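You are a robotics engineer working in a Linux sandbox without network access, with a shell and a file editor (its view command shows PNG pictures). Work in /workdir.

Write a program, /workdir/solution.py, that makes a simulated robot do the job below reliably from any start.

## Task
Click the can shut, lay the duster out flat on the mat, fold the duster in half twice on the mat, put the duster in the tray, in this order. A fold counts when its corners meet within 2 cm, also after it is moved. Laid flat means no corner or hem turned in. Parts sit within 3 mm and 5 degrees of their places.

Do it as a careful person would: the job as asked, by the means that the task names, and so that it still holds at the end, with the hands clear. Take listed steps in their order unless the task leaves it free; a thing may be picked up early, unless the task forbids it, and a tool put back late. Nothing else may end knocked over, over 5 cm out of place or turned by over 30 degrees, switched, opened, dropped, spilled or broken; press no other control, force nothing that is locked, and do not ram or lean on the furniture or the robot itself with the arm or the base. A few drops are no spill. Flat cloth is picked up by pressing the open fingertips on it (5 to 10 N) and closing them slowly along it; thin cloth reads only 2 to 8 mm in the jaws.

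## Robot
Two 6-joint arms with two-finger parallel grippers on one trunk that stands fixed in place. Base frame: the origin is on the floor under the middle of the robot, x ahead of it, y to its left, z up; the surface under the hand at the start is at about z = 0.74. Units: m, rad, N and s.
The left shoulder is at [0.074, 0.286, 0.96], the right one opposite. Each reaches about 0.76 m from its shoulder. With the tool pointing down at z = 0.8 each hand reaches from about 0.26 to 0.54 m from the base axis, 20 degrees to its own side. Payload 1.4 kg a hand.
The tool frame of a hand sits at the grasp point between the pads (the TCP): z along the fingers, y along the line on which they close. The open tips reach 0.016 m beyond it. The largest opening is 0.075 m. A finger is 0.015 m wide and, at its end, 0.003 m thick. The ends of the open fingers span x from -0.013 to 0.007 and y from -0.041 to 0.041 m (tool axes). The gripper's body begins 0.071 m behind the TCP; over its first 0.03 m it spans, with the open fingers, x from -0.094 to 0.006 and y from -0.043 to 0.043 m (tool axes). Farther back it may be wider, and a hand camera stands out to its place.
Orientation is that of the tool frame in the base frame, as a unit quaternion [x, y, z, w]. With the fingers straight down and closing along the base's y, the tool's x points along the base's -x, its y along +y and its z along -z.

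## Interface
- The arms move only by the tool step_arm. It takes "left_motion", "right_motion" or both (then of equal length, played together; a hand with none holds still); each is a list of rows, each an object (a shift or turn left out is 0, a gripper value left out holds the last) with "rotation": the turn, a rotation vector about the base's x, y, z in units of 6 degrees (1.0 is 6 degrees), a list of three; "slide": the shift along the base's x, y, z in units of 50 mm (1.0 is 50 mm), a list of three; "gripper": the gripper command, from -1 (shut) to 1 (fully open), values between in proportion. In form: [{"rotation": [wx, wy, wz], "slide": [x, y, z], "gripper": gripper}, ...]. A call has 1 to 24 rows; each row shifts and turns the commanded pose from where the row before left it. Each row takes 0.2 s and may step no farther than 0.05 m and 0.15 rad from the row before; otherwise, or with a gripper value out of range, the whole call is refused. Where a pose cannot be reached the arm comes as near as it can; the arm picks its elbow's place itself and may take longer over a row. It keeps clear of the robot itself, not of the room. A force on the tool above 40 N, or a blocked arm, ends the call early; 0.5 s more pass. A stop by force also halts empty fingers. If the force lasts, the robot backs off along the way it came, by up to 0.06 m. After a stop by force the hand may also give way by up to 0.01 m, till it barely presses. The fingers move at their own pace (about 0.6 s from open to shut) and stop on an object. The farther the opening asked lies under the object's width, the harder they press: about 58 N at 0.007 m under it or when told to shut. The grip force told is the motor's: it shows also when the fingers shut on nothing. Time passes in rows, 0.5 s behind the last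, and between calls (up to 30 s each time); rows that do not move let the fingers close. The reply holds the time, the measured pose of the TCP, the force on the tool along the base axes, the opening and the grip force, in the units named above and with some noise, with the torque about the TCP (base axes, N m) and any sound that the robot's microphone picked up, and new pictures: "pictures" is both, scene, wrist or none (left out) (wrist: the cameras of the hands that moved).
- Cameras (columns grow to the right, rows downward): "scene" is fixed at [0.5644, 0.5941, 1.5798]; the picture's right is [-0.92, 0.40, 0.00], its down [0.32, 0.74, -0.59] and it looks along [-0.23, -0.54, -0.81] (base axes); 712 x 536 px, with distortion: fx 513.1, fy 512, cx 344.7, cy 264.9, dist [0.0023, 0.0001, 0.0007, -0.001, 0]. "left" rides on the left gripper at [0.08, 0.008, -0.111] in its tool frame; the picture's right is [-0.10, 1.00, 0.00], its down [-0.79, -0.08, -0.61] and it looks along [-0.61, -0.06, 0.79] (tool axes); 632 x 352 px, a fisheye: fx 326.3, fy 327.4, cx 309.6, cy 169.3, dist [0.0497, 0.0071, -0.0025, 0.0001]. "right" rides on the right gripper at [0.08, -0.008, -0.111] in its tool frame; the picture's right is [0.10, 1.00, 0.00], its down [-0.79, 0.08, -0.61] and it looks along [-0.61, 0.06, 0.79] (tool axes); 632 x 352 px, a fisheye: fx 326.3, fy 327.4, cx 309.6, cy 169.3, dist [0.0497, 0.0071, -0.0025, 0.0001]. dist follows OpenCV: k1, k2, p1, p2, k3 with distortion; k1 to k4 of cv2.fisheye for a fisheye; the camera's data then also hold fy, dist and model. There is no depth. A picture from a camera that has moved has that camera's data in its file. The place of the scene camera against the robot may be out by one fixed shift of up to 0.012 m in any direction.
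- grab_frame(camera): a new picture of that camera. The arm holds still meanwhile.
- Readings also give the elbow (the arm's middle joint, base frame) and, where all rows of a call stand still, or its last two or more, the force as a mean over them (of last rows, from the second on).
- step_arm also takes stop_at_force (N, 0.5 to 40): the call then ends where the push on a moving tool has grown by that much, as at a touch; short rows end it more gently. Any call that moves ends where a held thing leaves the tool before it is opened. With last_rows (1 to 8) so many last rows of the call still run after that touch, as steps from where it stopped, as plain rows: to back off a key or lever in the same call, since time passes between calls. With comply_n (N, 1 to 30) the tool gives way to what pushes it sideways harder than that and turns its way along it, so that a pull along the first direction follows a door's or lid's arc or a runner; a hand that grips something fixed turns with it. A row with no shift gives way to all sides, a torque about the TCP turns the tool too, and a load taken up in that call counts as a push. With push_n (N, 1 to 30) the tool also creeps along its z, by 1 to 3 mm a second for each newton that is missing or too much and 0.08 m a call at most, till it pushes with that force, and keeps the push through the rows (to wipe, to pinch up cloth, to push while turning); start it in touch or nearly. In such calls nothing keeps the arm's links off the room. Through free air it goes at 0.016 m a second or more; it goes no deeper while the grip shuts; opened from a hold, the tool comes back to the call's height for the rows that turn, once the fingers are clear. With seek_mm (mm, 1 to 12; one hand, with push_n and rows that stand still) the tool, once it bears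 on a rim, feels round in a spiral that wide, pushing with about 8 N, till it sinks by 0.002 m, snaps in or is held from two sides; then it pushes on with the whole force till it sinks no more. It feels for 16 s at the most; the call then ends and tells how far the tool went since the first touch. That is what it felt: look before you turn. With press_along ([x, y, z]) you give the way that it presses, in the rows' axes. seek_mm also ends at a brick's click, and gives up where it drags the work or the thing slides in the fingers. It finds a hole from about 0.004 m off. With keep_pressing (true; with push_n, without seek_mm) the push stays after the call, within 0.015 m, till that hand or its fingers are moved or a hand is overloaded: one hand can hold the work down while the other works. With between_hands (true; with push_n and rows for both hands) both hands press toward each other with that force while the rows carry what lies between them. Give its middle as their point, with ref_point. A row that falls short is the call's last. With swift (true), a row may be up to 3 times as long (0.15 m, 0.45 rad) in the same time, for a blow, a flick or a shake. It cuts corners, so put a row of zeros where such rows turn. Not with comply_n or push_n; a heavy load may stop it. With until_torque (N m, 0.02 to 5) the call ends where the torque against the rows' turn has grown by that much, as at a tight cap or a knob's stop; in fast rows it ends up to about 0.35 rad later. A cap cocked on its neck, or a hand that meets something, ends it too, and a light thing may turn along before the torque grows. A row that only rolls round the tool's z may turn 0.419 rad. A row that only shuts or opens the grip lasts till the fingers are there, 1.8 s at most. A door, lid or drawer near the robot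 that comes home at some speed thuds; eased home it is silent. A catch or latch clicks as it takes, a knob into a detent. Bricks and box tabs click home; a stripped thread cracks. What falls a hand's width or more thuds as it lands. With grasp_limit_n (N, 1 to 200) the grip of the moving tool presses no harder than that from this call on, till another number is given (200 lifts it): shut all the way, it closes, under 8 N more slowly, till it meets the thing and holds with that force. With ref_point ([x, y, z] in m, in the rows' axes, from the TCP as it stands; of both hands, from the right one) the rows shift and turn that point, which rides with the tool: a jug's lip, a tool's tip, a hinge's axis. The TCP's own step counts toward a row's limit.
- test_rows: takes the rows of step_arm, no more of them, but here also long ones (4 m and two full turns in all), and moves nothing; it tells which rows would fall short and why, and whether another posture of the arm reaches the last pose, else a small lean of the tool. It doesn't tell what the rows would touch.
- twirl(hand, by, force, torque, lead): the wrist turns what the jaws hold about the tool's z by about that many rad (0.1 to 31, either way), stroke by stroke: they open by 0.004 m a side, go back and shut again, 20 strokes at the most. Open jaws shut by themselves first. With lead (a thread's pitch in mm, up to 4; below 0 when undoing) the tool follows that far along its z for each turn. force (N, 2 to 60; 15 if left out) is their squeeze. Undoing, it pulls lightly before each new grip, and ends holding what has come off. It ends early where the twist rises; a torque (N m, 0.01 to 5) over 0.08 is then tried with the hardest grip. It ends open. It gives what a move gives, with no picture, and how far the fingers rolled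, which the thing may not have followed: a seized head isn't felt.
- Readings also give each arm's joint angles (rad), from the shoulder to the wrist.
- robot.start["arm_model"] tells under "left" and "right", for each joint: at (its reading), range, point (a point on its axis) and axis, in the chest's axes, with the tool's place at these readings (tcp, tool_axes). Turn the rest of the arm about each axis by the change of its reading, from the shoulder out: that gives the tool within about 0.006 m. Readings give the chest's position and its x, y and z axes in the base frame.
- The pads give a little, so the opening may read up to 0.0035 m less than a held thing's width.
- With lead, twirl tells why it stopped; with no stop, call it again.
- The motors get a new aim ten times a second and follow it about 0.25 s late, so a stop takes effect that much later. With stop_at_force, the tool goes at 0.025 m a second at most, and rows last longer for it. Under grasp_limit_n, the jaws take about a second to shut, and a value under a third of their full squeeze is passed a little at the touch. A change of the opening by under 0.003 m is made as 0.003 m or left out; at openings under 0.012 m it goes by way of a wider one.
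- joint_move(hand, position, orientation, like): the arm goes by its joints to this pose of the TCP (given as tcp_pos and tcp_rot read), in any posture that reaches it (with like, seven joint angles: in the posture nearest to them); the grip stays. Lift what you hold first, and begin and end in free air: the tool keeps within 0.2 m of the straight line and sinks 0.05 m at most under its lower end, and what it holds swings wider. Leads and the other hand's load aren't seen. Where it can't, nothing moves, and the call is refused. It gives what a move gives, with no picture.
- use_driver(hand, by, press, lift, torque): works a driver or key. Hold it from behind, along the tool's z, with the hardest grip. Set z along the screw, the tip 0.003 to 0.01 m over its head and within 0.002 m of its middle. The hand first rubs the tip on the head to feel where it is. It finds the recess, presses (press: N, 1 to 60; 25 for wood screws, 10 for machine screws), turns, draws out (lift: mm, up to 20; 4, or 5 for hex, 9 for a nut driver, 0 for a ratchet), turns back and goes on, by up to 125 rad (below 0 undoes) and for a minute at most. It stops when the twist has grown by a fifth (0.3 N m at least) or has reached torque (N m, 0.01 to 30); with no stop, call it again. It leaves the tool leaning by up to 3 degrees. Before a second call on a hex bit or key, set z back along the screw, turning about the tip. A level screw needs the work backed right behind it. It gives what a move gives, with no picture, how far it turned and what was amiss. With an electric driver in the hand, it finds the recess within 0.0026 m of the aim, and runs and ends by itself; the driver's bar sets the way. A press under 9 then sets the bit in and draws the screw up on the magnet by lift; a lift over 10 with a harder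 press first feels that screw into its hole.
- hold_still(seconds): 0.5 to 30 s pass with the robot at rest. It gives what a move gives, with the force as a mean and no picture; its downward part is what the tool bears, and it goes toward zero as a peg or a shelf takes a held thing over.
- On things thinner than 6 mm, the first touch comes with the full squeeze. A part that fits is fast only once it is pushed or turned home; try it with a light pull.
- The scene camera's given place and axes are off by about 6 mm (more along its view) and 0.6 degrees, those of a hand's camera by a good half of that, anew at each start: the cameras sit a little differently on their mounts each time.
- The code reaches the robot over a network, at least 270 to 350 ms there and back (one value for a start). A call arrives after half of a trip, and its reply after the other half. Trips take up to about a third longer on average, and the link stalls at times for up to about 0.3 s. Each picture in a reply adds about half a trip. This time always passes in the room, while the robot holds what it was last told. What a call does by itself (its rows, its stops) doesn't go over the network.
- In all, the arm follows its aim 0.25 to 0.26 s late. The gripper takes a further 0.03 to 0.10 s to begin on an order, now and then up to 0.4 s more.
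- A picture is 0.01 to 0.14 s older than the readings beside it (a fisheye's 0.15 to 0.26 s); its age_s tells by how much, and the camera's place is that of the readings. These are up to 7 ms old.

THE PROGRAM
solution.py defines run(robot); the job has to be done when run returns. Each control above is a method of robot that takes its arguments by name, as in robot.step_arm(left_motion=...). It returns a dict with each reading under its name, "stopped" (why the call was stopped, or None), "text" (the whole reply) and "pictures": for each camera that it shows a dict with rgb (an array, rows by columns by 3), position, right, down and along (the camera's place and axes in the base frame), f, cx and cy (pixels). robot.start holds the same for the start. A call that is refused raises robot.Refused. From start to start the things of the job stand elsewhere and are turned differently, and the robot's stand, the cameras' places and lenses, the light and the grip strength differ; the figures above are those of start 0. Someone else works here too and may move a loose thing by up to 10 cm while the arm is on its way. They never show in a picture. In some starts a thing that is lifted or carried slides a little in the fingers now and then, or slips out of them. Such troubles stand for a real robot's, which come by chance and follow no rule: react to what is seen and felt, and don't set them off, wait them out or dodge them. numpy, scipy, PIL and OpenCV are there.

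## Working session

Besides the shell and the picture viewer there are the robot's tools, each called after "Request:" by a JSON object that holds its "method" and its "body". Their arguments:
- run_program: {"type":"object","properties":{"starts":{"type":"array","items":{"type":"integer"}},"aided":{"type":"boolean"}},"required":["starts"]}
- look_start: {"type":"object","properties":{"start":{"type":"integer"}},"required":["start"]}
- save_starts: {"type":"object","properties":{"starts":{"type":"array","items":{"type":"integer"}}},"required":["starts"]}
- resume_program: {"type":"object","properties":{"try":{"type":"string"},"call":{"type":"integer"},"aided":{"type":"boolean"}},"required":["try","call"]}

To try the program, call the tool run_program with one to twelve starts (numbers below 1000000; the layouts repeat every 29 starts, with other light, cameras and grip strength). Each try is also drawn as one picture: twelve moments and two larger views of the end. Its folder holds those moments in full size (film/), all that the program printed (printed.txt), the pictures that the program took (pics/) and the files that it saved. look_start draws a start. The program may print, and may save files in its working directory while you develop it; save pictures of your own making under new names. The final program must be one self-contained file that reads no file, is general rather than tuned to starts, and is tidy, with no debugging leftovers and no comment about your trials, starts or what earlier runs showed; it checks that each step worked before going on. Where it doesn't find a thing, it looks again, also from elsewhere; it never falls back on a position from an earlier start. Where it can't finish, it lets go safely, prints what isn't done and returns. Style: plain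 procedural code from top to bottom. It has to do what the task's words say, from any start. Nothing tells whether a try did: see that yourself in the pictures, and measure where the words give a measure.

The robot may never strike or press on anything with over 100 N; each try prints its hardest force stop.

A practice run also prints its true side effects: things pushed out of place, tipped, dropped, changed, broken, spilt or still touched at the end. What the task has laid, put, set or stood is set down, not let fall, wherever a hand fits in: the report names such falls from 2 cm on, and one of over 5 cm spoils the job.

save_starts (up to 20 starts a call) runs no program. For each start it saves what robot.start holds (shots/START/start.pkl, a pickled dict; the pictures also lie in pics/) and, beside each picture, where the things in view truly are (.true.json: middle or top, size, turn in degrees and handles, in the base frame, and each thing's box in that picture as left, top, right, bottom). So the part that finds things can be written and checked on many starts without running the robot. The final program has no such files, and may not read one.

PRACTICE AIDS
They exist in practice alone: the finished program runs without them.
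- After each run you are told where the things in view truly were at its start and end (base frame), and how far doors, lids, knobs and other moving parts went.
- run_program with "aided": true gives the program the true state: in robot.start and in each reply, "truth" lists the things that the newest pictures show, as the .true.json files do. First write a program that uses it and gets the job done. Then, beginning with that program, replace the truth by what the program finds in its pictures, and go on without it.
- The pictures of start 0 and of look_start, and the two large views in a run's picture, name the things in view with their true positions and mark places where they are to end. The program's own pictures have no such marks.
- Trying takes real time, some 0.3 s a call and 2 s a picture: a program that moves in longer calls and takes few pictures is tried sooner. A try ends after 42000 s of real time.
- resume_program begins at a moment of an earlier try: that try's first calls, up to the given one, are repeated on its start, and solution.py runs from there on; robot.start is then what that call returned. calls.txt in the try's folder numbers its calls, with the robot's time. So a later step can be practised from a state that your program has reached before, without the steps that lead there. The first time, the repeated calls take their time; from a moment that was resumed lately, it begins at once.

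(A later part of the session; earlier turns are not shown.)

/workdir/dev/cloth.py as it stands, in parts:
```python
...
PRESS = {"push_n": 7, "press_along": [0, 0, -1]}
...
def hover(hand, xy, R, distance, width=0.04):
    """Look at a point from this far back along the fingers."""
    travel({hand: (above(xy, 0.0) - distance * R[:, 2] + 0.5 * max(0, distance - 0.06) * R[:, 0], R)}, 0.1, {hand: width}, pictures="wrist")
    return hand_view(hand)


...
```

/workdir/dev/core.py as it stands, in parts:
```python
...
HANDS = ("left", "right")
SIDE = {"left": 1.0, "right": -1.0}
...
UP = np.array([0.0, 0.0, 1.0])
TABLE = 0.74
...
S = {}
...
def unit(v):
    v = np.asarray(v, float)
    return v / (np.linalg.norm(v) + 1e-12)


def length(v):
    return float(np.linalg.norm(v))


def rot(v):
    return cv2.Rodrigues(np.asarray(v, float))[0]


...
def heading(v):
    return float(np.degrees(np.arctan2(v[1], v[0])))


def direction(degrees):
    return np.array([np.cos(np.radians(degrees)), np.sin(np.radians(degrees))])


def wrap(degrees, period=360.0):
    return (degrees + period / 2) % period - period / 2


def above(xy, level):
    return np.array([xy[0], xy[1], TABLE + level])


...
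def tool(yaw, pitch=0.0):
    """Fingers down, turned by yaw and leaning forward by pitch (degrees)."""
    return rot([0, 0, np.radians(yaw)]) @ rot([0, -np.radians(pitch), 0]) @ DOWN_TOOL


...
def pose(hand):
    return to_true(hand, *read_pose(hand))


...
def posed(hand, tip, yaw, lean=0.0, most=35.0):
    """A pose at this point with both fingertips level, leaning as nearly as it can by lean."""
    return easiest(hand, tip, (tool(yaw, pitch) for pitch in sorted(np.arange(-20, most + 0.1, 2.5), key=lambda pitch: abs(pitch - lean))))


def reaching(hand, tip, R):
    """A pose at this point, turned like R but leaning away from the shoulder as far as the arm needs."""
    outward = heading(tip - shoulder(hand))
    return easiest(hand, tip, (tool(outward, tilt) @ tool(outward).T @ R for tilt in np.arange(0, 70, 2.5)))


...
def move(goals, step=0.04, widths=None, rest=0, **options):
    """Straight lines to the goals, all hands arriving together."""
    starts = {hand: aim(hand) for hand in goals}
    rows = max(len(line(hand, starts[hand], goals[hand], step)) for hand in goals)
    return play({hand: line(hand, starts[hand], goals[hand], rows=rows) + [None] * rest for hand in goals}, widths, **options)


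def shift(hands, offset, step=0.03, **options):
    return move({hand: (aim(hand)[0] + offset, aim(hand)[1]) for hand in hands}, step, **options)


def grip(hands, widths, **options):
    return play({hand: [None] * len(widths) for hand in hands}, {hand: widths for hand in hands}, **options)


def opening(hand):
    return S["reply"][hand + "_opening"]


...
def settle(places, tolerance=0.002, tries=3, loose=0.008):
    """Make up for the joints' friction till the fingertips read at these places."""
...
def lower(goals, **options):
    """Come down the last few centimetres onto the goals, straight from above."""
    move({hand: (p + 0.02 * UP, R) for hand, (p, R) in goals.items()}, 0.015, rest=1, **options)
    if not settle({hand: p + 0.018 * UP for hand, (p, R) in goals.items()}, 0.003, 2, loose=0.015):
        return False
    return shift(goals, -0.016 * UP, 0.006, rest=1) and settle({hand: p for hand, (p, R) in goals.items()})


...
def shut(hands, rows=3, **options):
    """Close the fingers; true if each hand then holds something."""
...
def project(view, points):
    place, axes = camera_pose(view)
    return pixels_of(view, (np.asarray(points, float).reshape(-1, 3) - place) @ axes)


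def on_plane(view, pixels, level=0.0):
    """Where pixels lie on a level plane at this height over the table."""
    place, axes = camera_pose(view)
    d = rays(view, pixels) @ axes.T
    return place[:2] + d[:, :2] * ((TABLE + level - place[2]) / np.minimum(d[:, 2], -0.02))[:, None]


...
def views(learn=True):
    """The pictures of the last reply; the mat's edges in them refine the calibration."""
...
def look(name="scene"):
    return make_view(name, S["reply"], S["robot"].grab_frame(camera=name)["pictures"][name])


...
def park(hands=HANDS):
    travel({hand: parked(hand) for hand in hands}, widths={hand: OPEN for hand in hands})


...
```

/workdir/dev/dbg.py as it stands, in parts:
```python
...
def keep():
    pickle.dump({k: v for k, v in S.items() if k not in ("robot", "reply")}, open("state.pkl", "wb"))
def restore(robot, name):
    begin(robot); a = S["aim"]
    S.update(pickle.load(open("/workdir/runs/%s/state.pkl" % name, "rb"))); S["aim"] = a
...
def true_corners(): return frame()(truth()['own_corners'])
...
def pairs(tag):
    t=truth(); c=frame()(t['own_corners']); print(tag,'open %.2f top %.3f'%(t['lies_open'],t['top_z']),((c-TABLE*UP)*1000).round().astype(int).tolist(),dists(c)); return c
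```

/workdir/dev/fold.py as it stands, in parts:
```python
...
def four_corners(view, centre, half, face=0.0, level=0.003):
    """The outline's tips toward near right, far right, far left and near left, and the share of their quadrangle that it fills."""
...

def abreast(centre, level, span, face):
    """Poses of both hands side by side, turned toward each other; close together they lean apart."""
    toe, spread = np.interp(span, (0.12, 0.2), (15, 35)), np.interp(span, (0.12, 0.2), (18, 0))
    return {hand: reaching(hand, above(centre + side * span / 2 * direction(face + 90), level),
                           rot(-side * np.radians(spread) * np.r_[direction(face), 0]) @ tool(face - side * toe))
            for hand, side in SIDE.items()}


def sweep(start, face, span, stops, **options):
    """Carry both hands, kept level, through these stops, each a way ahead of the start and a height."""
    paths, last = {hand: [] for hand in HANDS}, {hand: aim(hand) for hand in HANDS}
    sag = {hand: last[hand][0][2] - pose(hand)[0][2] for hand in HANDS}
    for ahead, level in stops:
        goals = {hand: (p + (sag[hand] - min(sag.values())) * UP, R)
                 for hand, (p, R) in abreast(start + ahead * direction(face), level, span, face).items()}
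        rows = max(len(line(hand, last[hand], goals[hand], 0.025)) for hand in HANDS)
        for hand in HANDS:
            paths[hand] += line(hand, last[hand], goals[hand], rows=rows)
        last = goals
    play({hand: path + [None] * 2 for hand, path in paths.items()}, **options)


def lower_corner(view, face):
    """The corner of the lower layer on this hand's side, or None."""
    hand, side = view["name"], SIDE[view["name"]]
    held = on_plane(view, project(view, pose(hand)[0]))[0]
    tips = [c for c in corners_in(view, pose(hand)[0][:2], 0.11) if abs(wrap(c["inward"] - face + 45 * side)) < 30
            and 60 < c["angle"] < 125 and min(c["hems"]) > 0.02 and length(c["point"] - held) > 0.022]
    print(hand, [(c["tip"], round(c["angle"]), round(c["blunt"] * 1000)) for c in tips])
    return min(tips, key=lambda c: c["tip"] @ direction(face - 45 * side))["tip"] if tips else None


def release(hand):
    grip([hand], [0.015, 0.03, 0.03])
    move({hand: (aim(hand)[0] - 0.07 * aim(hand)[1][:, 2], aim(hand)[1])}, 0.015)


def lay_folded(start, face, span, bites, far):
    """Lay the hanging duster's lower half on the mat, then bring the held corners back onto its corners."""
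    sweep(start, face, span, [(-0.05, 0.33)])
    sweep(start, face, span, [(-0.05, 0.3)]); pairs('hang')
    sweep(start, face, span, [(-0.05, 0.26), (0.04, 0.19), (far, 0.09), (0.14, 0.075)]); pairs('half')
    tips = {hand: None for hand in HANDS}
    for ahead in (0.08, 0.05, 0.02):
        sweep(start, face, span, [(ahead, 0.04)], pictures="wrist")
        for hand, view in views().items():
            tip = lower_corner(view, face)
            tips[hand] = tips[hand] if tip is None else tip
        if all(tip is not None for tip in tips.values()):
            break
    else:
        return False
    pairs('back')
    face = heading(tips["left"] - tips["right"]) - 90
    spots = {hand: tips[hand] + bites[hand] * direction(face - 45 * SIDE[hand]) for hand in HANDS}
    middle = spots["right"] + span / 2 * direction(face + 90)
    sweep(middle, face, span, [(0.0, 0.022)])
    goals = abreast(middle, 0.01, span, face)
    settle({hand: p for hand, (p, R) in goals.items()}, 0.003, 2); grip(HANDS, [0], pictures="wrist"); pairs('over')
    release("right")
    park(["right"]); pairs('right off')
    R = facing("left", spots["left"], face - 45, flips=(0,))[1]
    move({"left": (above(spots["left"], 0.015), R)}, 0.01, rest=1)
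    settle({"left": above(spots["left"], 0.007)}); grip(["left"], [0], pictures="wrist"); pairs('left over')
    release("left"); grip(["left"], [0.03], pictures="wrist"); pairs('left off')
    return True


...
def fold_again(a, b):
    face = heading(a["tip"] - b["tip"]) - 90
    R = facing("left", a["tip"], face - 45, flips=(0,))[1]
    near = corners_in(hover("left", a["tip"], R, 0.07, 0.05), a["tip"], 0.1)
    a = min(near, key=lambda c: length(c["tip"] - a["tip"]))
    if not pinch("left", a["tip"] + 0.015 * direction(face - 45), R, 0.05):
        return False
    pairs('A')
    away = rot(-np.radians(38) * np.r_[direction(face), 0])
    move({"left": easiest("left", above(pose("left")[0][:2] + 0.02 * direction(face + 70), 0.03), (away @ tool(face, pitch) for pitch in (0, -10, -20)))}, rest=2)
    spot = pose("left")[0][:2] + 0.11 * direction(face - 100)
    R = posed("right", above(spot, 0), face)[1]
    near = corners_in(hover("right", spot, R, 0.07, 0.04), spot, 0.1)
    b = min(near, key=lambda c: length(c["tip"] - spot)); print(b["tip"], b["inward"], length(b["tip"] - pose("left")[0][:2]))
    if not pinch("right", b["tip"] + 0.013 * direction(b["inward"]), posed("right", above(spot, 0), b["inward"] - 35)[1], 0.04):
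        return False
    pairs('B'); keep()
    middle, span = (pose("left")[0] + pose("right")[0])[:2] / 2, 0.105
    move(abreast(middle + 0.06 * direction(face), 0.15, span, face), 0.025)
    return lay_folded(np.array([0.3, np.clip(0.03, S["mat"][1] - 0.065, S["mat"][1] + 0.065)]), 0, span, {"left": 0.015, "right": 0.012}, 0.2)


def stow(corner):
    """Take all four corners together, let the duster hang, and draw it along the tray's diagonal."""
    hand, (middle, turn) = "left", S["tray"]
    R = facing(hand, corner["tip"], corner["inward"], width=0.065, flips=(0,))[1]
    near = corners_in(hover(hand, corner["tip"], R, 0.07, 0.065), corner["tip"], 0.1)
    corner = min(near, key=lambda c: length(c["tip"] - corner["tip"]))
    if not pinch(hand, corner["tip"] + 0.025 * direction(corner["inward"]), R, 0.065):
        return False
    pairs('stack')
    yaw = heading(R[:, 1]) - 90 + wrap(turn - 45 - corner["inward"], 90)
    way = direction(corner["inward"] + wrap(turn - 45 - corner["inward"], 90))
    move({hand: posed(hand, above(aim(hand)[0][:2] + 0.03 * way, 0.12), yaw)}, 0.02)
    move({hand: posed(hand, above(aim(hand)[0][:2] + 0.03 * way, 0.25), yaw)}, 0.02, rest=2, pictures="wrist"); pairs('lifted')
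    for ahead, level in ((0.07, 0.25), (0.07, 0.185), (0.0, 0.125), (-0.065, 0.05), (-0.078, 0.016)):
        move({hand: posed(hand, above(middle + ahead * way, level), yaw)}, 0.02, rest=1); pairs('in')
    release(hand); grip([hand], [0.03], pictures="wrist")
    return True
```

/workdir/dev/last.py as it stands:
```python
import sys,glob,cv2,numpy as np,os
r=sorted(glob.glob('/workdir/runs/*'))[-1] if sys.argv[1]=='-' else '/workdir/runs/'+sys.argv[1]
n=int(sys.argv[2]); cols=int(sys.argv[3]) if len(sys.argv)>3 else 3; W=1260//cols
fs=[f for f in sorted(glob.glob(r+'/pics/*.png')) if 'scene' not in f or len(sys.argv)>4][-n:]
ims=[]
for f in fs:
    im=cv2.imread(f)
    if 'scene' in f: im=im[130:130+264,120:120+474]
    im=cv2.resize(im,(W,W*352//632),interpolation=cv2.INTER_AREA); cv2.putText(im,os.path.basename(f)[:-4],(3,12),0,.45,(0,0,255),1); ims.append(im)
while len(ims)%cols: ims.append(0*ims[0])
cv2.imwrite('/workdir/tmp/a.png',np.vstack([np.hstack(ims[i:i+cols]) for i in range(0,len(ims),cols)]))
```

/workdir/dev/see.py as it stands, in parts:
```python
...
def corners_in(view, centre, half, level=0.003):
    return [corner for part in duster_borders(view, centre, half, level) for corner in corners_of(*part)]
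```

Request:
{"method": "resume_program", "body": {"try": "040_start5", "call": 166, "aided": true}}

```text
start 5: the program ran to its end; ended at 379 s after 34 calls; force stops 0; side effects: none; picture: runs/041_start5/film.png
truly, at the start (base frame, m): wax can middle [0.385, -0.018, 0.759], turned 49.0 degrees; wax can lid middle [0.328, -0.136, 0.746], turned 102.0 degrees; duster middle [0.566, -0.032, 0.761], its own corners [[0.52, 0.029, 0.741], [0.477, -0.042, 0.762], [0.624, -0.02, 0.742], [0.635, 0.037, 0.754]], 22% lying open; mat top [0.46, 0.205, 0.74], turned -90.0 degrees; tray top [0.529, 0.399, 0.744], turned -69.0 degrees; crayon middle [0.371, -0.261, 0.748], turned -20.0 degrees; tray middle [0.529, 0.399, 0.755], turned -69.0 degrees
truly, at the end (base frame, m): wax can middle [0.385, -0.018, 0.759], turned 49.0 degrees; wax can lid middle [0.328, -0.136, 0.746], turned 102.0 degrees; duster middle [0.388, 0.172, 0.746], its own corners [[0.34, 0.26, 0.741], [0.351, 0.264, 0.755], [0.334, 0.23, 0.754], [0.331, 0.24, 0.744]], 26% lying open; mat top [0.46, 0.205, 0.74], turned -90.0 degrees; tray top [0.503, 0.522, 0.744], turned -90.0 degrees; crayon middle [0.371, -0.261, 0.748], turned -20.0 degrees; blue shorts middle [0.475, -0.525, 0.766], its own corners (two of the hem, then the upper outer ends) [[0.503, -0.448, 0.741], [0.511, -0.625, 0.741], [0.47, -0.514, 0.761], [0.5, -0.505, 0.768]], the middle of its top edge [0.515, -0.454, 0.765], 21% lying open; tray middle [0.503, 0.522, 0.755], turned -90.0 degrees
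z 0.004983963335808417
pressed open 0.26 top 0.763 [[340, 258, 1], [364, 251, 4], [336, 232, 10], [332, 238, 2]] [3, 3, 1, 2, 3, 3]
after open 0.26 top 0.763 [[340, 258, 1], [357, 254, 5], [334, 233, 14], [332, 238, 4]] [2, 3, 1, 2, 3, 3]
z 0.004323505685730145
pressed open 0.26 top 0.762 [[340, 258, 1], [362, 255, 4], [335, 231, 5], [332, 238, 2]] [2, 4, 1, 2, 3, 3]
after open 0.26 top 0.762 [[340, 258, 1], [358, 254, 3], [335, 231, 10], [332, 238, 4]] [2, 3, 1, 2, 3, 3]
z 0.00341194420564217
pressed open 0.26 top 0.767 [[340, 258, 1], [360, 255, 25], [338, 229, 17], [332, 238, 3]] [3, 3, 2, 2, 3, 4]
after open 0.26 top 0.760 [[340, 258, 1], [351, 262, 15], [334, 228, 14], [331, 238, 4]] [2, 4, 1, 2, 3, 3]
done open 0.26 top 0.760 [[340, 258, 1], [351, 262, 15], [334, 228, 14], [331, 238, 4]] [2, 4, 1, 2, 3, 3]
```

```bash
cd /workdir/dev; python3 last.py - 12 3 s
```

```text
(no output)
```

View /workdir/tmp/a.png

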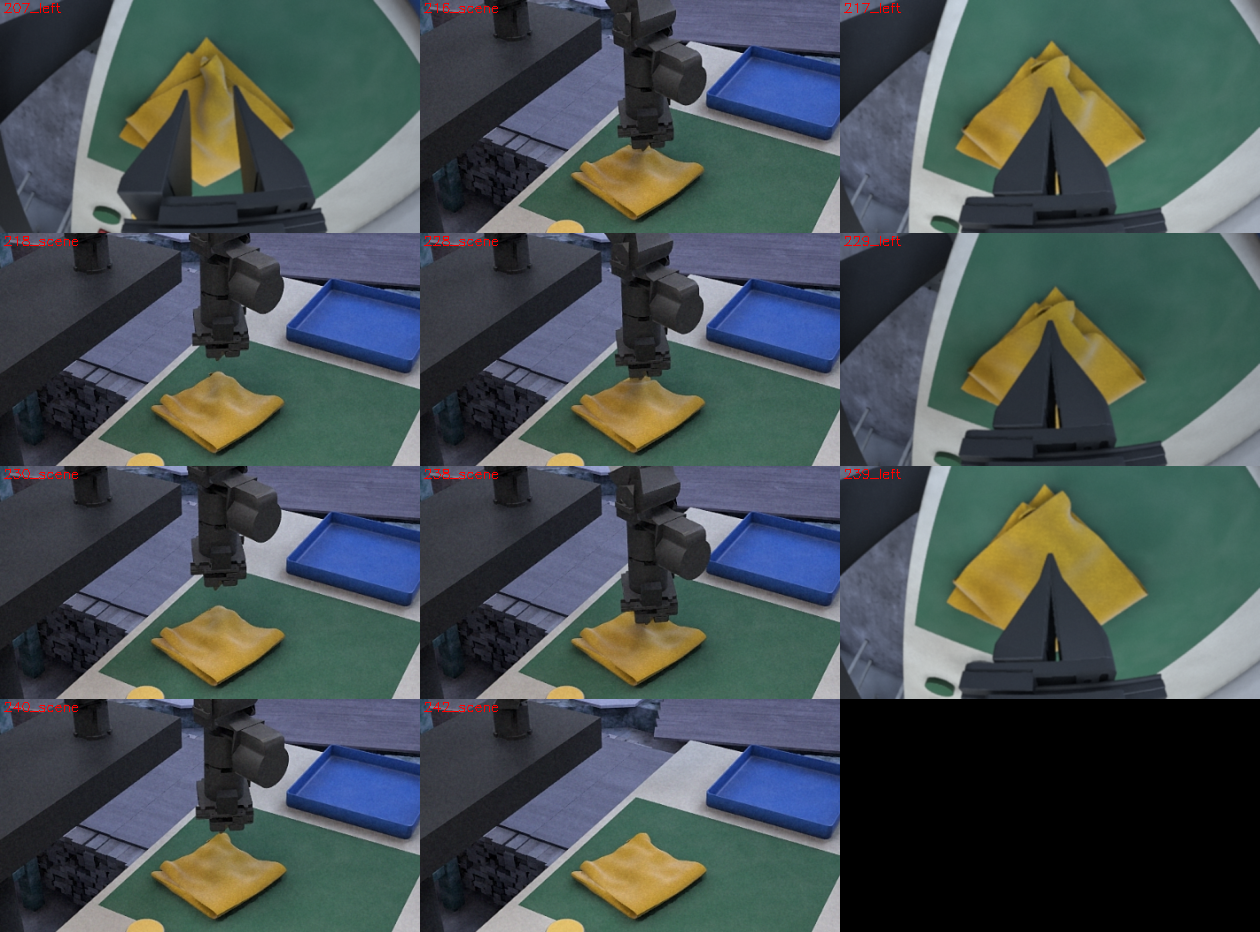

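```bash
cd /workdir/runs; for r in 028 029 030 031 038; do echo == $r; cat ${r}_*/printed.txt | cut -c1-170 | head -14; done; echo; tail -n 14 028_*/log.txt | cut -c1-140
```

```text
== 028
held open 0.89 top 0.766 [[289, 333, 26], [290, 58, 1], [565, 28, 1], [571, 325, 2]] [28, 28, 30, 28, 41, 39]
over open 0.38 top 0.807 [[552, 321, 39], [545, 41, 38], [564, 29, 1], [571, 325, 1]] [28, 4, 30, 4, 29, 29]
done open 0.43 top 0.762 [[534, 309, 10], [536, 30, 5], [564, 29, 1], [571, 325, 1]] [28, 3, 30, 4, 28, 30]
== 029
hang open 0.10 top 1.093 [[255, 344, 328], [261, 68, 318], [280, 82, 69], [327, 360, 100]] [28, 25, 28, 24, 37, 37]
half open 0.61 top 0.896 [[480, 340, 145], [472, 64, 133], [325, 59, 4], [343, 352, 1]] [28, 20, 29, 20, 35, 34]
back open 0.46 top 0.831 [[351, 341, 80], [352, 65, 79], [324, 59, 4], [346, 351, 1]] [28, 8, 29, 8, 29, 30]
over open 0.46 top 0.766 [[348, 344, 23], [326, 67, 13], [324, 59, 4], [346, 351, 1]] [28, 1, 29, 2, 29, 28]
done open 0.46 top 0.770 [[340, 345, 8], [314, 69, 1], [324, 59, 4], [346, 351, 1]] [28, 1, 29, 1, 29, 28]
== 030
half open 0.72 top 0.860 [[526, 341, 110], [519, 67, 96], [336, 63, 3], [357, 356, 1]] [27, 21, 29, 20, 35, 34]
back open 0.51 top 0.807 [[370, 343, 50], [372, 69, 53], [335, 63, 3], [360, 356, 1]] [27, 6, 29, 5, 29, 29]
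over open 0.48 top 0.768 [[357, 348, 19], [334, 70, 10], [334, 63, 3], [359, 356, 1]] [28, 1, 29, 2, 29, 29]
done open 0.50 top 0.756 [[353, 352, 12], [332, 71, 2], [334, 63, 2], [359, 356, 1]] [28, 1, 29, 1, 29, 29]
 pinch left yaw -90 lean -0 z 1.0 o 0.0
pinched open 0.50 top 0.756 [[370, 358, 10], [331, 75, 2], [331, 68, 2], [377, 360, 1]] [29, 1, 30, 1, 29, 29]
hang open 0.50 top 0.756 [[370, 358, 10], [331, 75, 2], [331, 68, 2], [377, 360, 1]] [29, 1, 30, 1, 29, 29]
half open 0.50 top 0.756 [[370, 358, 10], [331, 75, 2], [331, 68, 2], [377, 360, 1]] [29, 1, 30, 1, 29, 29]
back open 0.50 top 0.756 [[371, 359, 10], [333, 82, 4], [332, 75, 3], [377, 360, 1]] [28, 1, 29, 1, 29, 28]
over open 0.51 top 0.756 [[373, 286, 10], [328, 3, 3], [328, -3, 2], [378, 287, 1]] [29, 1, 29, 1, 29, 29]
done open 0.51 top 0.755 [[375, 288, 10], [304, 10, 3], [303, 4, 2], [380, 288, 1]] [29, 1, 29, 1, 29, 29]
== 031
w 0.04 roll 1.4 2.5 z 1.7 1.1 o 1.9 [-0.6, 0.3, 7.0] [0.01, 0.18, -0.01] [[25.0, 12.0], [12.0, 4.0]]
w 0.04 roll -0.7 0.8 z 1.2 1.1 o 2.2 [-0.9, -1.3, 6.4] [0.01, 0.03, 0.0] [[31.0, 9.0], [6.0, 4.0]]
w 0.04 roll 3.4 4.2 z 2.6 1.3 o 3.8 [-1.3, -1.1, 7.1] [-0.02, 0.13, -0.01] [[20.0, 4.0], [21.0, 6.0]]
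w 0.06 roll 1.3 2.0 z 2.0 1.1 o 3.5 [-1.1, -0.9, 8.5] [-0.01, 0.2, 0.04] [[38.0, -0.0], [19.0, 6.0]]
w 0.06 roll -0.0 0.1 z 1.4 1.1 o 6.5 [-0.9, -0.2, 7.6] [-0.02, 0.18, 0.02] [[28.0, 4.0], [20.0, 9.0]]
w 0.06 roll 2.8 2.5 z 2.9 1.2 o 8.4 [-1.1, -1.6, 7.1] [-0.01, 0.23, 0.05] [[27.0, -1.0], [24.0, 9.0]]
end open 0.50 top 0.764 [[377, 378, 10], [328, 94, 1], [338, 75, 3], [348, 363, 1]] [29, 2, 29, 3, 31, 27]
== 038
hang open 0.14 top 1.064 [[486, 378, 324], [264, 226, 301], [268, 258, 36], [537, 351, 61]] [27, 27, 29, 27, 38, 38]
half open 0.77 top 0.848 [[615, 151, 108], [390, 5, 97], [280, 167, 3], [536, 313, 1]] [27, 22, 29, 21, 35, 35]
back open 0.52 top 0.797 [[544, 292, 51], [310, 148, 47], [281, 165, 3], [536, 314, 1]] [27, 6, 30, 6, 30, 28]
right [(array([0.282, 0.167]), 90, 2)]
left [(array([0.537, 0.316]), 91, 2)]
over open 0.47 top 0.766 [[528, 313, 24], [294, 176, 9], [280, 167, 3], [536, 314, 1]] [27, 2, 29, 2, 29, 28]
done open 0.51 top 0.757 [[529, 316, 9], [285, 164, 6], [278, 163, 3], [535, 314, 1]] [29, 1, 30, 1, 29, 29]
[(array([0.277, 0.169]), 83, 5), (array([0.345, 0.054]), 102, 1), (array([0.601, 0.201]), 101, 1), (array([0.53 , 0.317]), 79, 2)] 1.0488833792985386
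 pinch left yaw -15 lean -0 z 1.0 o 3.2
A open 0.46 top 0.772 [[510, 313, 8], [280, 162, 23], [286, 159, 26], [511, 311, 1]] [27, 1, 27, 1, 27, 27]
A up open 0.45 top 0.790 [[512, 312, 9], [279, 167, 38], [284, 169, 43], [513, 310, 1]] [28, 1, 27, 1, 27, 28]
done open 0.47 top 0.776 [[512, 312, 9], [270, 181, 26], [280, 149, 12], [513, 310, 1]] [27, 4, 28, 1, 28, 28]

209 fold_over<run r [547  42  55] d[  3  -5 -15] y-270 p47 f[-1  2  1] o1.9 l [560 305  50] d[ -3  11 -10] y-90 p-17 f[-3 -2  0] o1.9  
210 settle<fold_over r [549  43  43] d[  5 -11 -18] y-269 p48 f[-3  2  1] o1.9 l [561 310  37] d[-7 18 -7] y-91 p-17 f[ 1 -4  1] o1.9  
212 settle<fold_over r [549  46  44] d[  6 -20 -22] y-268 p49 f[1 5 1] o1.9 l [552 313  25] d[-3 22  8] y-91 p-17 f[ 4 -6 -1] o1.9  
215 run<<module> l [550 335  27] d[-1  0  6] y-90 p-19 f[ 5 -1 -2] o40.0 r [558  26  41] d[ -3   0 -19] y90 p48 f[1 1 0] o40.0  
217 run<<module> l [544 337  59] d[ 5 -2 14] y-90 p-19 f[ 1  0 -2] o40.0 r [544  19  43] d[11  7 19] y90 p46 f[ 0  0 -2] o40.0  
223 travel<park l [228 416 237] d[-8 -6 -7] y19 p1 f[2 2 2] o75.1 r [ 218 -412  232] d[ 2  2 -2] y-20 p-1 f[-1  1 -1] o74.8  
```

```bash
cd /workdir/dev; cat > e20.py <<'P'
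def rel(tag,hand,idx):
    c=true_corners(); p,R=pose(hand); f=unit(-R[:2,0]); n=np.array([-f[1],f[0]])
    print(tag,[(round((c[i,:2]-p[:2])@f*1000),round((c[i,:2]-p[:2])@n*1000),round((c[i,2]-p[2])*1000)) for i in idx],'D',((c[[0,3]]-TABLE*UP)*1000).round().astype(int).tolist(),'o %.1f'%(opening(hand)*1000))
def run(robot):
    restore(robot,'038_start5')
    for bite,width in ((0.0,0.04),(0.005,0.04),(0.005,0.025)):
        c=true_corners(); tip=(c[1,:2]+c[2,:2])/2; face=heading(c[3]-c[2])
        R=tool(face-45); hand='left'
        v=hover(hand,tip,R,0.07,width); seen=min(corners_in(v,tip,0.1),key=lambda k:length(k['tip']-tip)); print('seen',seen['tip']-tip,seen['point']-tip)
        xy=tip+bite*direction(face-45)
        lower({hand:(above(xy,0.008),R)},widths={hand:width})
        grip([hand],[width]*5,**PRESS); rel('down',hand,(1,2))
        shut([hand],6,**PRESS); rel('shut',hand,(1,2)); p=pose(hand)[0]
        move({hand:(above(p[:2]+0.01*direction(face),0.06),R)},0.012,rest=1,pictures='wrist'); rel('up',hand,(1,2))
        move({hand:(above(p[:2],0.012),R)},0.012,rest=1); settle({hand:above(p,0.004)})
        grip([hand],[0.01,0.02,0.03,0.04]); rel('open',hand,(1,2))
        shift([hand],0.06*UP,0.015,rest=1,pictures='wrist'); pairs('off')
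P
./mk.sh core.py things.py can.py tray.py see.py cloth.py fold.py dbg.py e20.py
```

```text
dups ['play']
```

Request:
{"method": "resume_program", "body": {"try": "038_start5", "call": 114, "aided": true}}

```text
start 5: the program ran to its end; ended at 318 s after 57 calls; force stops 0; side effects: none; picture: runs/042_start5/film.png
truly, at the start (base frame, m): wax can middle [0.385, -0.018, 0.759], turned 49.0 degrees; wax can lid middle [0.328, -0.136, 0.746], turned 102.0 degrees; duster middle [0.566, -0.032, 0.761], its own corners [[0.52, 0.029, 0.741], [0.477, -0.042, 0.762], [0.624, -0.02, 0.742], [0.635, 0.037, 0.754]], 22% lying open; mat top [0.46, 0.205, 0.74], turned -90.0 degrees; tray top [0.529, 0.399, 0.744], turned -69.0 degrees; crayon middle [0.371, -0.261, 0.748], turned -20.0 degrees; tray middle [0.529, 0.399, 0.755], turned -69.0 degrees
truly, at the end (base frame, m): wax can middle [0.385, -0.018, 0.759], turned 49.0 degrees; wax can lid middle [0.328, -0.136, 0.746], turned 102.0 degrees; duster middle [0.416, 0.17, 0.745], its own corners [[0.487, 0.308, 0.748], [0.274, 0.133, 0.741], [0.275, 0.126, 0.741], [0.491, 0.307, 0.741]], 45% lying open; mat top [0.46, 0.205, 0.74], turned -90.0 degrees; tray top [0.503, 0.522, 0.744], turned -90.0 degrees; crayon middle [0.371, -0.261, 0.748], turned -20.0 degrees; blue shorts middle [0.475, -0.525, 0.766], its own corners (two of the hem, then the upper outer ends) [[0.503, -0.448, 0.741], [0.511, -0.625, 0.741], [0.47, -0.514, 0.761], [0.5, -0.505, 0.768]], the middle of its top edge [0.515, -0.454, 0.765], 21% lying open; tray middle [0.503, 0.522, 0.755], turned -90.0 degrees
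seen [-0.004 -0.002] [-0.003 -0.001]
down [(2, 0, 5), (-4, -2, 1)] D [[527, 315, 9], [533, 313, 1]] o 40.0
shut [(4, 1, 5), (0, 0, 9)] D [[522, 313, 9], [522, 311, 1]] o 2.7
up [(4, 0, 4), (-1, -1, 9)] D [[517, 311, 9], [517, 309, 1]] o 2.7
open [(0, -3, -1), (-3, -13, 4)] D [[517, 311, 9], [517, 309, 1]] o 40.2
off open 0.47 top 0.766 [[517, 311, 9], [280, 160, 1], [275, 155, 10], [517, 309, 1]] [28, 1, 29, 1, 29, 28]
seen [ 0.006 -0.002] [ 0.004 -0.002]
down [(-2, 1, 1), (-5, -6, 9)] D [[517, 311, 9], [517, 309, 1]] o 40.2
shut [(-3, 0, 6), (-4, -1, 9)] D [[514, 311, 7], [516, 309, 1]] o 3.0
up [(-3, 0, 5), (-5, -2, 8)] D [[500, 308, 8], [505, 307, 1]] o 2.7
open [(-4, -6, 8), (-8, -14, 14)] D [[500, 308, 7], [505, 307, 1]] o 40.2
off open 0.46 top 0.774 [[500, 308, 7], [277, 146, 6], [273, 135, 11], [505, 307, 1]] [28, 1, 29, 1, 29, 28]
seen [0.004 0.003] [ 0.005 -0.002]
down [(-3, 1, 1), (1, -13, 1)] D [[499, 308, 7], [504, 307, 1]] o 25.4
shut [(-3, -1, 0), (-1, -3, 1)] D [[498, 308, 8], [502, 307, 1]] o 3.2
up [(-4, -2, -1), (-2, -2, 0)] D [[488, 306, 8], [492, 305, 1]] o 3.2
open [(-5, -5, 6), (0, -19, -2)] D [[488, 306, 8], [492, 305, 1]] o 40.5
off open 0.45 top 0.775 [[488, 306, 8], [275, 131, 1], [276, 124, 1], [492, 305, 1]] [28, 1, 28, 1, 28, 28]
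```

```bash
cd /workdir/dev; python3 - <<'P'
s=open('fold.py').read()
s=s.replace('a["tip"] + 0.015 * direction(face - 45), R, 0.05)','a["tip"] + 0.004 * direction(face - 45), R)')
s=s.replace('R, 0.07, 0.05), a["tip"]','R, 0.07), a["tip"]')
s=s.replace('np.radians(38)','np.radians(30)').replace('above(pose("left")[0][:2] + 0.02 * direction(face + 70), 0.03)','above(pose("left")[0][:2], 0.02)')
s=s.replace('0.11 * direction(face - 100)','0.13 * direction(face - 90)')
s=s.replace('b["tip"] + 0.013 * direction','b["tip"] + 0.003 * direction').replace('b["inward"] - 35','b["inward"] - 20')
s=s.replace('/ 2, 0.105','/ 2, 0.12').replace('{"left": 0.015, "right": 0.012}, 0.2)','{"left": 0.005, "right": 0.003}, 0.2)')
s=s.replace('grip([hand], [0.015, 0.03, 0.03])','grip([hand], [0.016] * 3)')
s=s.replace('width=0.065, ','').replace('0.07, 0.065)','0.07, 0.05)').replace('0.025 * direction(corner["inward"]), R, 0.065)','0.008 * direction(corner["inward"]), R, 0.05)')
s=s.replace('((0.07, 0.25), (0.07, 0.185), (0.0, 0.125), (-0.065, 0.05), (-0.078, 0.016))','((0.07, 0.25), (0.07, 0.2), (0.0, 0.135), (-0.075, 0.05), (-0.095, 0.014))').replace("0.02, rest=1); pairs('in')","0.02, rest=1)")
s=s.replace("; pairs('half')","").replace("; pairs('right off')","").replace("release(hand); grip([hand], [0.03]","pairs('in'); release(hand); grip([hand], [0.03]")
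open('fold.py','w').write(s)
P
cat > e20.py <<'P'
def run(robot):
    restore(robot,'038_start5')
    four,fill=four_corners(look(),S['mat'][:2],0.26,-60)
    f=heading(four[3]['tip']-four[0]['tip'])
    ok=fold_again(four[0],{'tip':four[0]['tip']+0.14*direction(f-90)}); park(); pairs('done'); keep()
    if ok:
        four,fill=four_corners(look(),S['mat'][:2],0.26,0); print([c['tip'] for c in four],fill)
        stow(four[3]); park(); pairs('stowed')
P
./mk.sh core.py things.py can.py tray.py see.py cloth.py fold.py dbg.py e20.py
```

```text
dups ['play']
```

Request:
{"method": "resume_program", "body": {"try": "038_start5", "call": 114, "aided": true}}

```text
start 5: the program ran to its end; ended at 379 s after 78 calls; force stops 0; side effects: none; picture: runs/043_start5/film.png
truly, at the start (base frame, m): wax can middle [0.385, -0.018, 0.759], turned 49.0 degrees; wax can lid middle [0.328, -0.136, 0.746], turned 102.0 degrees; duster middle [0.566, -0.032, 0.761], its own corners [[0.52, 0.029, 0.741], [0.477, -0.042, 0.762], [0.624, -0.02, 0.742], [0.635, 0.037, 0.754]], 22% lying open; mat top [0.46, 0.205, 0.74], turned -90.0 degrees; tray top [0.529, 0.399, 0.744], turned -69.0 degrees; crayon middle [0.371, -0.261, 0.748], turned -20.0 degrees; tray middle [0.529, 0.399, 0.755], turned -69.0 degrees
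truly, at the end (base frame, m): wax can middle [0.385, -0.018, 0.759], turned 49.0 degrees; wax can lid middle [0.328, -0.136, 0.746], turned 102.0 degrees; duster middle [0.508, 0.543, 0.758], its own corners [[0.445, 0.608, 0.745], [0.456, 0.606, 0.765], [0.45, 0.604, 0.767], [0.442, 0.618, 0.755]], 21% lying open; mat top [0.46, 0.205, 0.74], turned -90.0 degrees; tray top [0.503, 0.522, 0.744], turned -90.0 degrees; crayon middle [0.371, -0.261, 0.748], turned -20.0 degrees; blue shorts middle [0.475, -0.525, 0.766], its own corners (two of the hem, then the upper outer ends) [[0.503, -0.448, 0.741], [0.511, -0.625, 0.741], [0.47, -0.514, 0.761], [0.5, -0.505, 0.768]], the middle of its top edge [0.515, -0.454, 0.765], 21% lying open; tray middle [0.503, 0.522, 0.755], turned -90.0 degrees
 pinch left yaw -15 lean -0 z -0.0 o 2.2
A open 0.49 top 0.769 [[520, 313, 8], [281, 161, 16], [278, 160, 22], [525, 311, 1]] [28, 1, 29, 1, 29, 29]
[0.311 0.063] 60.75925076082041 0.10715869719141673
 pinch right yaw 41 lean -0 z 2.4 o 1.9
B open 0.47 top 0.767 [[513, 306, 9], [273, 160, 17], [271, 162, 24], [516, 305, 1]] [28, 1, 28, 1, 28, 28]
hang open 0.10 top 1.065 [[279, 220, 64], [247, 188, 307], [244, 190, 312], [266, 203, 49]] [25, 1, 26, 3, 25, 26]
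right []
left [(array([0.342, 0.238]), 94, 1)]
right [(array([0.311, 0.101]), 99, 0)]
left [(array([0.341, 0.241]), 96, 0)]
back open 0.28 top 0.792 [[342, 242, 1], [348, 189, 39], [346, 191, 45], [333, 225, 5]] [7, 1, 5, 2, 7, 5]
over open 0.28 top 0.769 [[347, 253, 1], [340, 215, 14], [338, 218, 20], [330, 240, 4]] [4, 1, 3, 2, 4, 3]
left over open 0.28 top 0.769 [[347, 253, 1], [356, 230, 16], [353, 232, 22], [326, 241, 4]] [3, 1, 3, 2, 3, 3]
left off open 0.28 top 0.767 [[347, 253, 1], [357, 233, 10], [351, 234, 21], [326, 241, 4]] [2, 1, 3, 2, 3, 3]
done open 0.28 top 0.767 [[347, 253, 1], [357, 233, 10], [351, 234, 21], [326, 241, 4]] [2, 1, 3, 2, 3, 3]
[array([0.274, 0.125]), array([0.415, 0.055]), array([0.478, 0.211]), array([0.325, 0.238])] 1.0115384827355163
 pinch left yaw -51 lean -0 z 0.5 o 3.5
stack open 0.25 top 0.779 [[326, 237, 1], [335, 220, 25], [333, 222, 35], [323, 236, 32]] [3, 1, 2, 3, 4, 2]
lifted open 0.13 top 1.007 [[363, 194, 223], [375, 187, 251], [371, 189, 260], [359, 200, 256]] [3, 1, 2, 3, 4, 2]
in open 0.19 top 0.793 [[442, 593, 11], [457, 587, 39], [454, 589, 48], [442, 600, 45]] [3, 1, 2, 3, 4, 2]
stowed open 0.21 top 0.783 [[446, 607, 5], [457, 605, 25], [451, 603, 27], [443, 617, 15]] [2, 1, 2, 1, 2, 2]
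```

```bash
cd /workdir/dev; python3 last.py - 12 4
```

```text
(no output)
```

View /workdir/tmp/a.png

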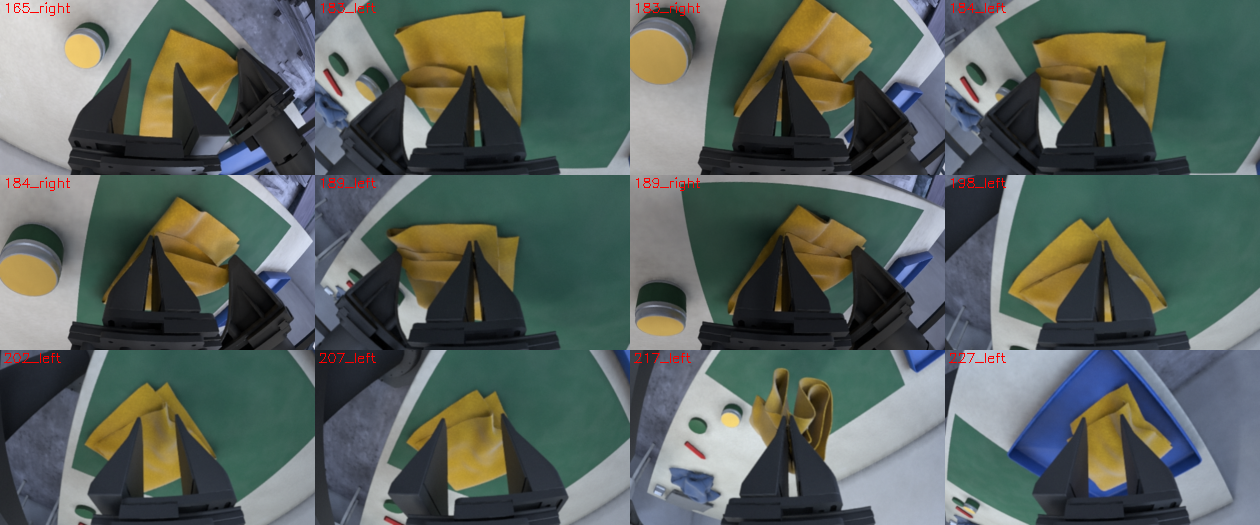

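```bash
cd /workdir/dev; cat > x.py <<'P'
import glob,cv2,numpy as np,os,sys
r=sorted(glob.glob('/workdir/runs/*'))[-1]
fs=sorted(glob.glob(r+'/pics/*scene.png')); print([os.path.basename(f)[:3] for f in fs])
a=cv2.imread([f for f in fs if os.path.basename(f)>'178'][0])[60:400,200:400]
b=cv2.imread(r+'/pics/183_left.png')[0:300,130:480]; c=cv2.imread(r+'/pics/183_right.png')[0:300,200:550]
cv2.imwrite('/workdir/tmp/a.png',np.hstack([cv2.resize(a,(264,450)),cv2.resize(b,(525,450)),cv2.resize(c,(525,450))]))
P
python3 x.py; grep "sweep\|settle<lay" ../runs/043_start5/log.txt | cut -c1-170
```

```text
['149', '150', '163', '177', '181', '185', '190', '199', '203', '205', '206', '215', '218', '224', '229']
286 sweep<lay_folded l [249 188 325] d[ 1 10  5] y-18 p15 r-21.4 f[ 0 -3 -2] o2.2 r [256  86 332] d[-6 -7 22] y20 p12 r26.0 f[ 1  3 -1] o1.9  
288 sweep<lay_folded l [247 188 303] d[ 3 10 -3] y-18 p13 r-21.6 f[ 1 -2  2] o2.2 r [251  84 313] d[-1 -5  4] y19 p9 r23.9 f[1 2 2] o1.9  
294 sweep<lay_folded l [434 190  69] d[6 8 6] y-15 p3 r-18.9 f[ 3 -3 -1] o1.9 r [439  82  78] d[ 1 -4  4] y20 p13 r22.3 f[-6 -2 -1] o1.6  
296 sweep<lay_folded l [372 191  36] d[8 8 6] y-15 p3 r-18.8 f[ 2 -1 -1] o1.9 r [381  82  34] d[-1 -4  6] y18 p6 r19.2 f[1 3 0] o1.6  
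298 sweep<lay_folded l [343 189  34] d[7 9 6] y-15 p3 r-19.3 f[ 2 -1 -1] o1.9 r [349  83  21] d[ 1 -5 19] y17 p5 r19.2 f[4 4 0] o1.6  
300 sweep<lay_folded l [339 206  27] d[ 0 13 -5] y-27 p5 r-18.5 f[-2 -2  1] o1.9 r [314 105  16] d[-1 -3 18] y5 p5 r18.7 f[ 2  4 -1] o1.6  
302 settle<lay_folded l [334 218   9] d[ 5 15 -4] y-27 p4 r-19.1 f[-1 -2  2] o2.2 r [318 110  15] d[ -5 -11  14] y6 p6 r20.1 f[ 3  5 -1] o1.9  
303 settle<lay_folded l [333 217   9] d[10 18 -3] y-27 p4 r-20.0 f[-3 -4  1] o2.2 r [316 108  11] d[ -8 -16  13] y6 p7 r21.1 f[ 2  6 -1] o1.9  
316 settle<lay_folded l [338 237   9] d[15  3  3] y-56 p-1 r-1.0 f[-1  0  0] o1.9  
317 settle<lay_folded l [349 235  11] d[10  5 -1] y-56 p-1 r-0.3 f[-2  0  0] o1.9  
318 settle<lay_folded l [351 234  10] d[ 3  7 -4] y-56 p-0 r-0.0 f[ 0 -1  2] o1.9  
```

View /workdir/tmp/a.png

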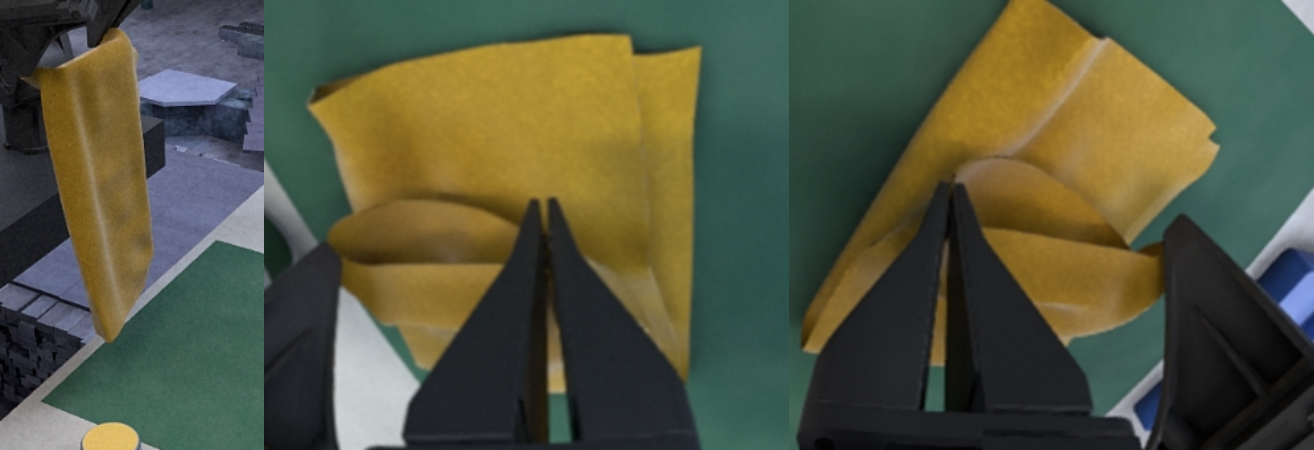

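```bash
cd /workdir/dev; python3 - <<'P'
s=open('fold.py').read()
a=s.index('def abreast'); b=s.index('def sweep')
s=s[:a]+'''def abreast(centre, level, span, face):
    """Poses of both hands side by side, turned toward each other; close together they lean apart."""
    turns = {"left": tool(-35), "right": tool(35)} if span > 0.2 else {"left": rot([-0.33, 0, 0]) @ tool(-30), "right": tool(80, 30)}
    return {hand: reaching(hand, above(centre + side * span / 2 * direction(face + 90), level), rot(np.radians(face) * UP) @ turns[hand])
            for hand, side in SIDE.items()}


'''+s[b:]
a=s.index('def lower_corner'); b=s.index('def release')
s=s[:a]+'''def lower_corner(view, hand, face):
    """The corner of the lower layer on this hand's side, or None."""
    side, held = SIDE[hand], on_plane(view, project(view, pose(hand)[0]))[0]
    tips = [c for c in corners_in(view, pose(hand)[0][:2], 0.11) if abs(wrap(c["inward"] - face + 45 * side)) < 30
            and 60 < c["angle"] < 125 and min(c["hems"]) > 0.02 and length(c["point"] - held) > 0.022]
    print(view["name"], hand, [(c["tip"], round(c["angle"]), round(c["blunt"] * 1000)) for c in tips])
    return min(tips, key=lambda c: c["tip"] @ direction(face - 45 * side))["tip"] if tips else None


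'''+s[b:]
s=s.replace('''        for hand, view in views().items():
            tip = lower_corner(view, face)
''','''        seen = views()
        for hand in HANDS:
            tip = lower_corner(seen[hand if span > 0.2 else "left"], hand, face)
''')
s=s.replace('''b["tip"] + 0.003 * direction(b["inward"]), posed("right", above(spot, 0), b["inward"] - 20)[1], 0.04)''','''b["tip"] + 0.003 * b["ways"][1] + 0.005 * b["ways"][0], tool(heading(b["ways"][0]) + 90, 25), 0.04)''')
s=s.replace('/ 2, 0.12','/ 2, 0.135').replace('np.array([0.3, np.clip','np.array([0.32, np.clip')
open('fold.py','w').write(s)
P
sed -i 's/    if ok:/    if 0:/' e20.py
./mk.sh core.py things.py can.py tray.py see.py cloth.py fold.py dbg.py e20.py
```

```text
dups ['play']
```

Request:
{"method": "resume_program", "body": {"try": "038_start5", "call": 114, "aided": true}}

```text
start 5: the program ran to its end; ended at 336 s after 54 calls; force stops 0; side effects: none; picture: runs/044_start5/film.png
truly, at the start (base frame, m): wax can middle [0.385, -0.018, 0.759], turned 49.0 degrees; wax can lid middle [0.328, -0.136, 0.746], turned 102.0 degrees; duster middle [0.566, -0.032, 0.761], its own corners [[0.52, 0.029, 0.741], [0.477, -0.042, 0.762], [0.624, -0.02, 0.742], [0.635, 0.037, 0.754]], 22% lying open; mat top [0.46, 0.205, 0.74], turned -90.0 degrees; tray top [0.529, 0.399, 0.744], turned -69.0 degrees; crayon middle [0.371, -0.261, 0.748], turned -20.0 degrees; tray middle [0.529, 0.399, 0.755], turned -69.0 degrees
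truly, at the end (base frame, m): wax can middle [0.306, -0.043, 0.759], turned 45.0 degrees; wax can lid middle [0.328, -0.136, 0.746], turned 102.0 degrees; duster middle [0.381, 0.14, 0.748], its own corners [[0.333, 0.234, 0.741], [0.351, 0.23, 0.75], [0.347, 0.228, 0.751], [0.298, 0.188, 0.741]], 28% lying open; mat top [0.46, 0.205, 0.74], turned -90.0 degrees; tray top [0.503, 0.522, 0.744], turned -90.0 degrees; crayon middle [0.371, -0.261, 0.748], turned -20.0 degrees; blue shorts middle [0.475, -0.525, 0.766], its own corners (two of the hem, then the upper outer ends) [[0.503, -0.448, 0.741], [0.511, -0.625, 0.741], [0.47, -0.514, 0.761], [0.5, -0.505, 0.768]], the middle of its top edge [0.515, -0.454, 0.765], 21% lying open; tray middle [0.503, 0.522, 0.755], turned -90.0 degrees
 pinch left yaw -15 lean -0 z -0.2 o 2.4
A open 0.48 top 0.768 [[520, 313, 8], [281, 160, 16], [280, 160, 21], [525, 311, 1]] [28, 1, 29, 1, 29, 29]
[0.315 0.058] 63.36966276130747 0.1121321081277873
 pinch right yaw -252 lean 25 z 2.9 o 1.9
B open 0.46 top 0.769 [[518, 302, 9], [273, 161, 16], [272, 163, 22], [521, 301, 1]] [28, 1, 29, 1, 28, 29]
hang open 0.10 top 1.069 [[247, 238, 75], [266, 193, 307], [263, 196, 311], [247, 220, 46]] [24, 1, 27, 3, 24, 26]
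left left []
left right [(array([0.321, 0.071]), 109, 5)]
left left [(array([0.343, 0.227]), 94, 2), (array([0.319, 0.181]), 115, 1)]
left right [(array([0.322, 0.07 ]), 112, 3)]
back open 0.28 top 0.794 [[340, 229, 1], [365, 194, 39], [364, 196, 45], [319, 184, 2]] [6, 1, 6, 5, 6, 6]
over open 0.27 top 0.775 [[335, 231, 1], [343, 197, 19], [341, 200, 24], [300, 183, 1]] [4, 1, 5, 6, 4, 5]
left over open 0.28 top 0.774 [[335, 233, 1], [349, 220, 14], [347, 221, 20], [300, 188, 1]] [2, 1, 6, 6, 3, 6]
left off open 0.28 top 0.771 [[334, 233, 1], [352, 229, 10], [348, 227, 11], [299, 187, 1]] [2, 0, 6, 6, 2, 7]
done open 0.28 top 0.771 [[334, 233, 1], [352, 229, 10], [348, 227, 11], [299, 187, 1]] [2, 0, 6, 6, 2, 7]
```

```bash
cd /workdir/dev; python3 last.py - 8 4; grep "sweep\|settle<lay\|STOP\|reach" $(ls -d ../runs/* | tail -1)/log.txt | cut -c1-170
```

```text
293 sweep<lay_folded l [265 195 322] d[ 5 11  8] y-37 p30 r-15.1 f[ 0 -3 -2] o2.2 r [275  82 315] d[ -5 -12  19] y82 p33 r-0.5 f[ 0  1 -3] o1.9  
294 sweep<lay_folded l [267 194 302] d[ 3 11 -2] y-36 p25 r-16.1 f[ 0 -3  0] o2.2 r [275  80 295] d[ -5 -10  16] y82 p32 r-0.2 f[3 5 2] o1.9  
300 sweep<lay_folded l [452 197  66] d[8 9 9] y-30 p8 r-18.7 f[ 6 -2  0] o2.2 r [461  77  71] d[-1 -6 22] y82 p32 r-0.3 f[5 4 0] o1.9  
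302 sweep<lay_folded l [391 195  32] d[ 9 10  8] y-31 p8 r-18.7 f[ 3 -2 -1] o2.2 r [399  75  33] d[ 1 -4 20] y82 p31 r-0.1 f[ 3  4 -1] o1.9  
304 sweep<lay_folded l [363 196  33] d[ 7 10  7] y-31 p8 r-18.8 f[ 4 -2 -1] o2.2 r [371  77  35] d[-1 -6 18] y82 p31 r-0.2 f[3 5 0] o1.9  
307 sweep<lay_folded l [331 195  17] d[11 11  5] y-37 p7 r-19.2 f[ 1 -3 -1] o2.2 r [327  81  17] d[-2 -9 16] y75 p32 r-0.5 f[3 4 0] o1.9  
308 settle<lay_folded l [338 199  17] d[15 17 -1] y-38 p9 r-19.6 f[-3 -4  2] o2.2 r [330  84  18] d[ -7 -20   8] y75 p34 r-1.5 f[ 3  7 -2] o1.9  
309 settle<lay_folded l [340 199  13] d[17 24 -4] y-38 p9 r-21.2 f[-5 -7  1] o2.2 r [331  83  17] d[-13 -31   0] y75 p37 r-2.5 f[ 3  7 -1] o1.9  
322 settle<lay_folded l [342 221   8] d[8 7 5] y-51 p-1 r-1.0 f[ 1 -2  0] o2.2  
324 settle<lay_folded l [344 224   8] d[10  5  4] y-51 p-1 r-1.0 f[-1  0  0] o2.2  
325 settle<lay_folded l [346 223   9] d[10  5  3] y-51 p-1 r-0.8 f[-3  0  1] o2.2  
```

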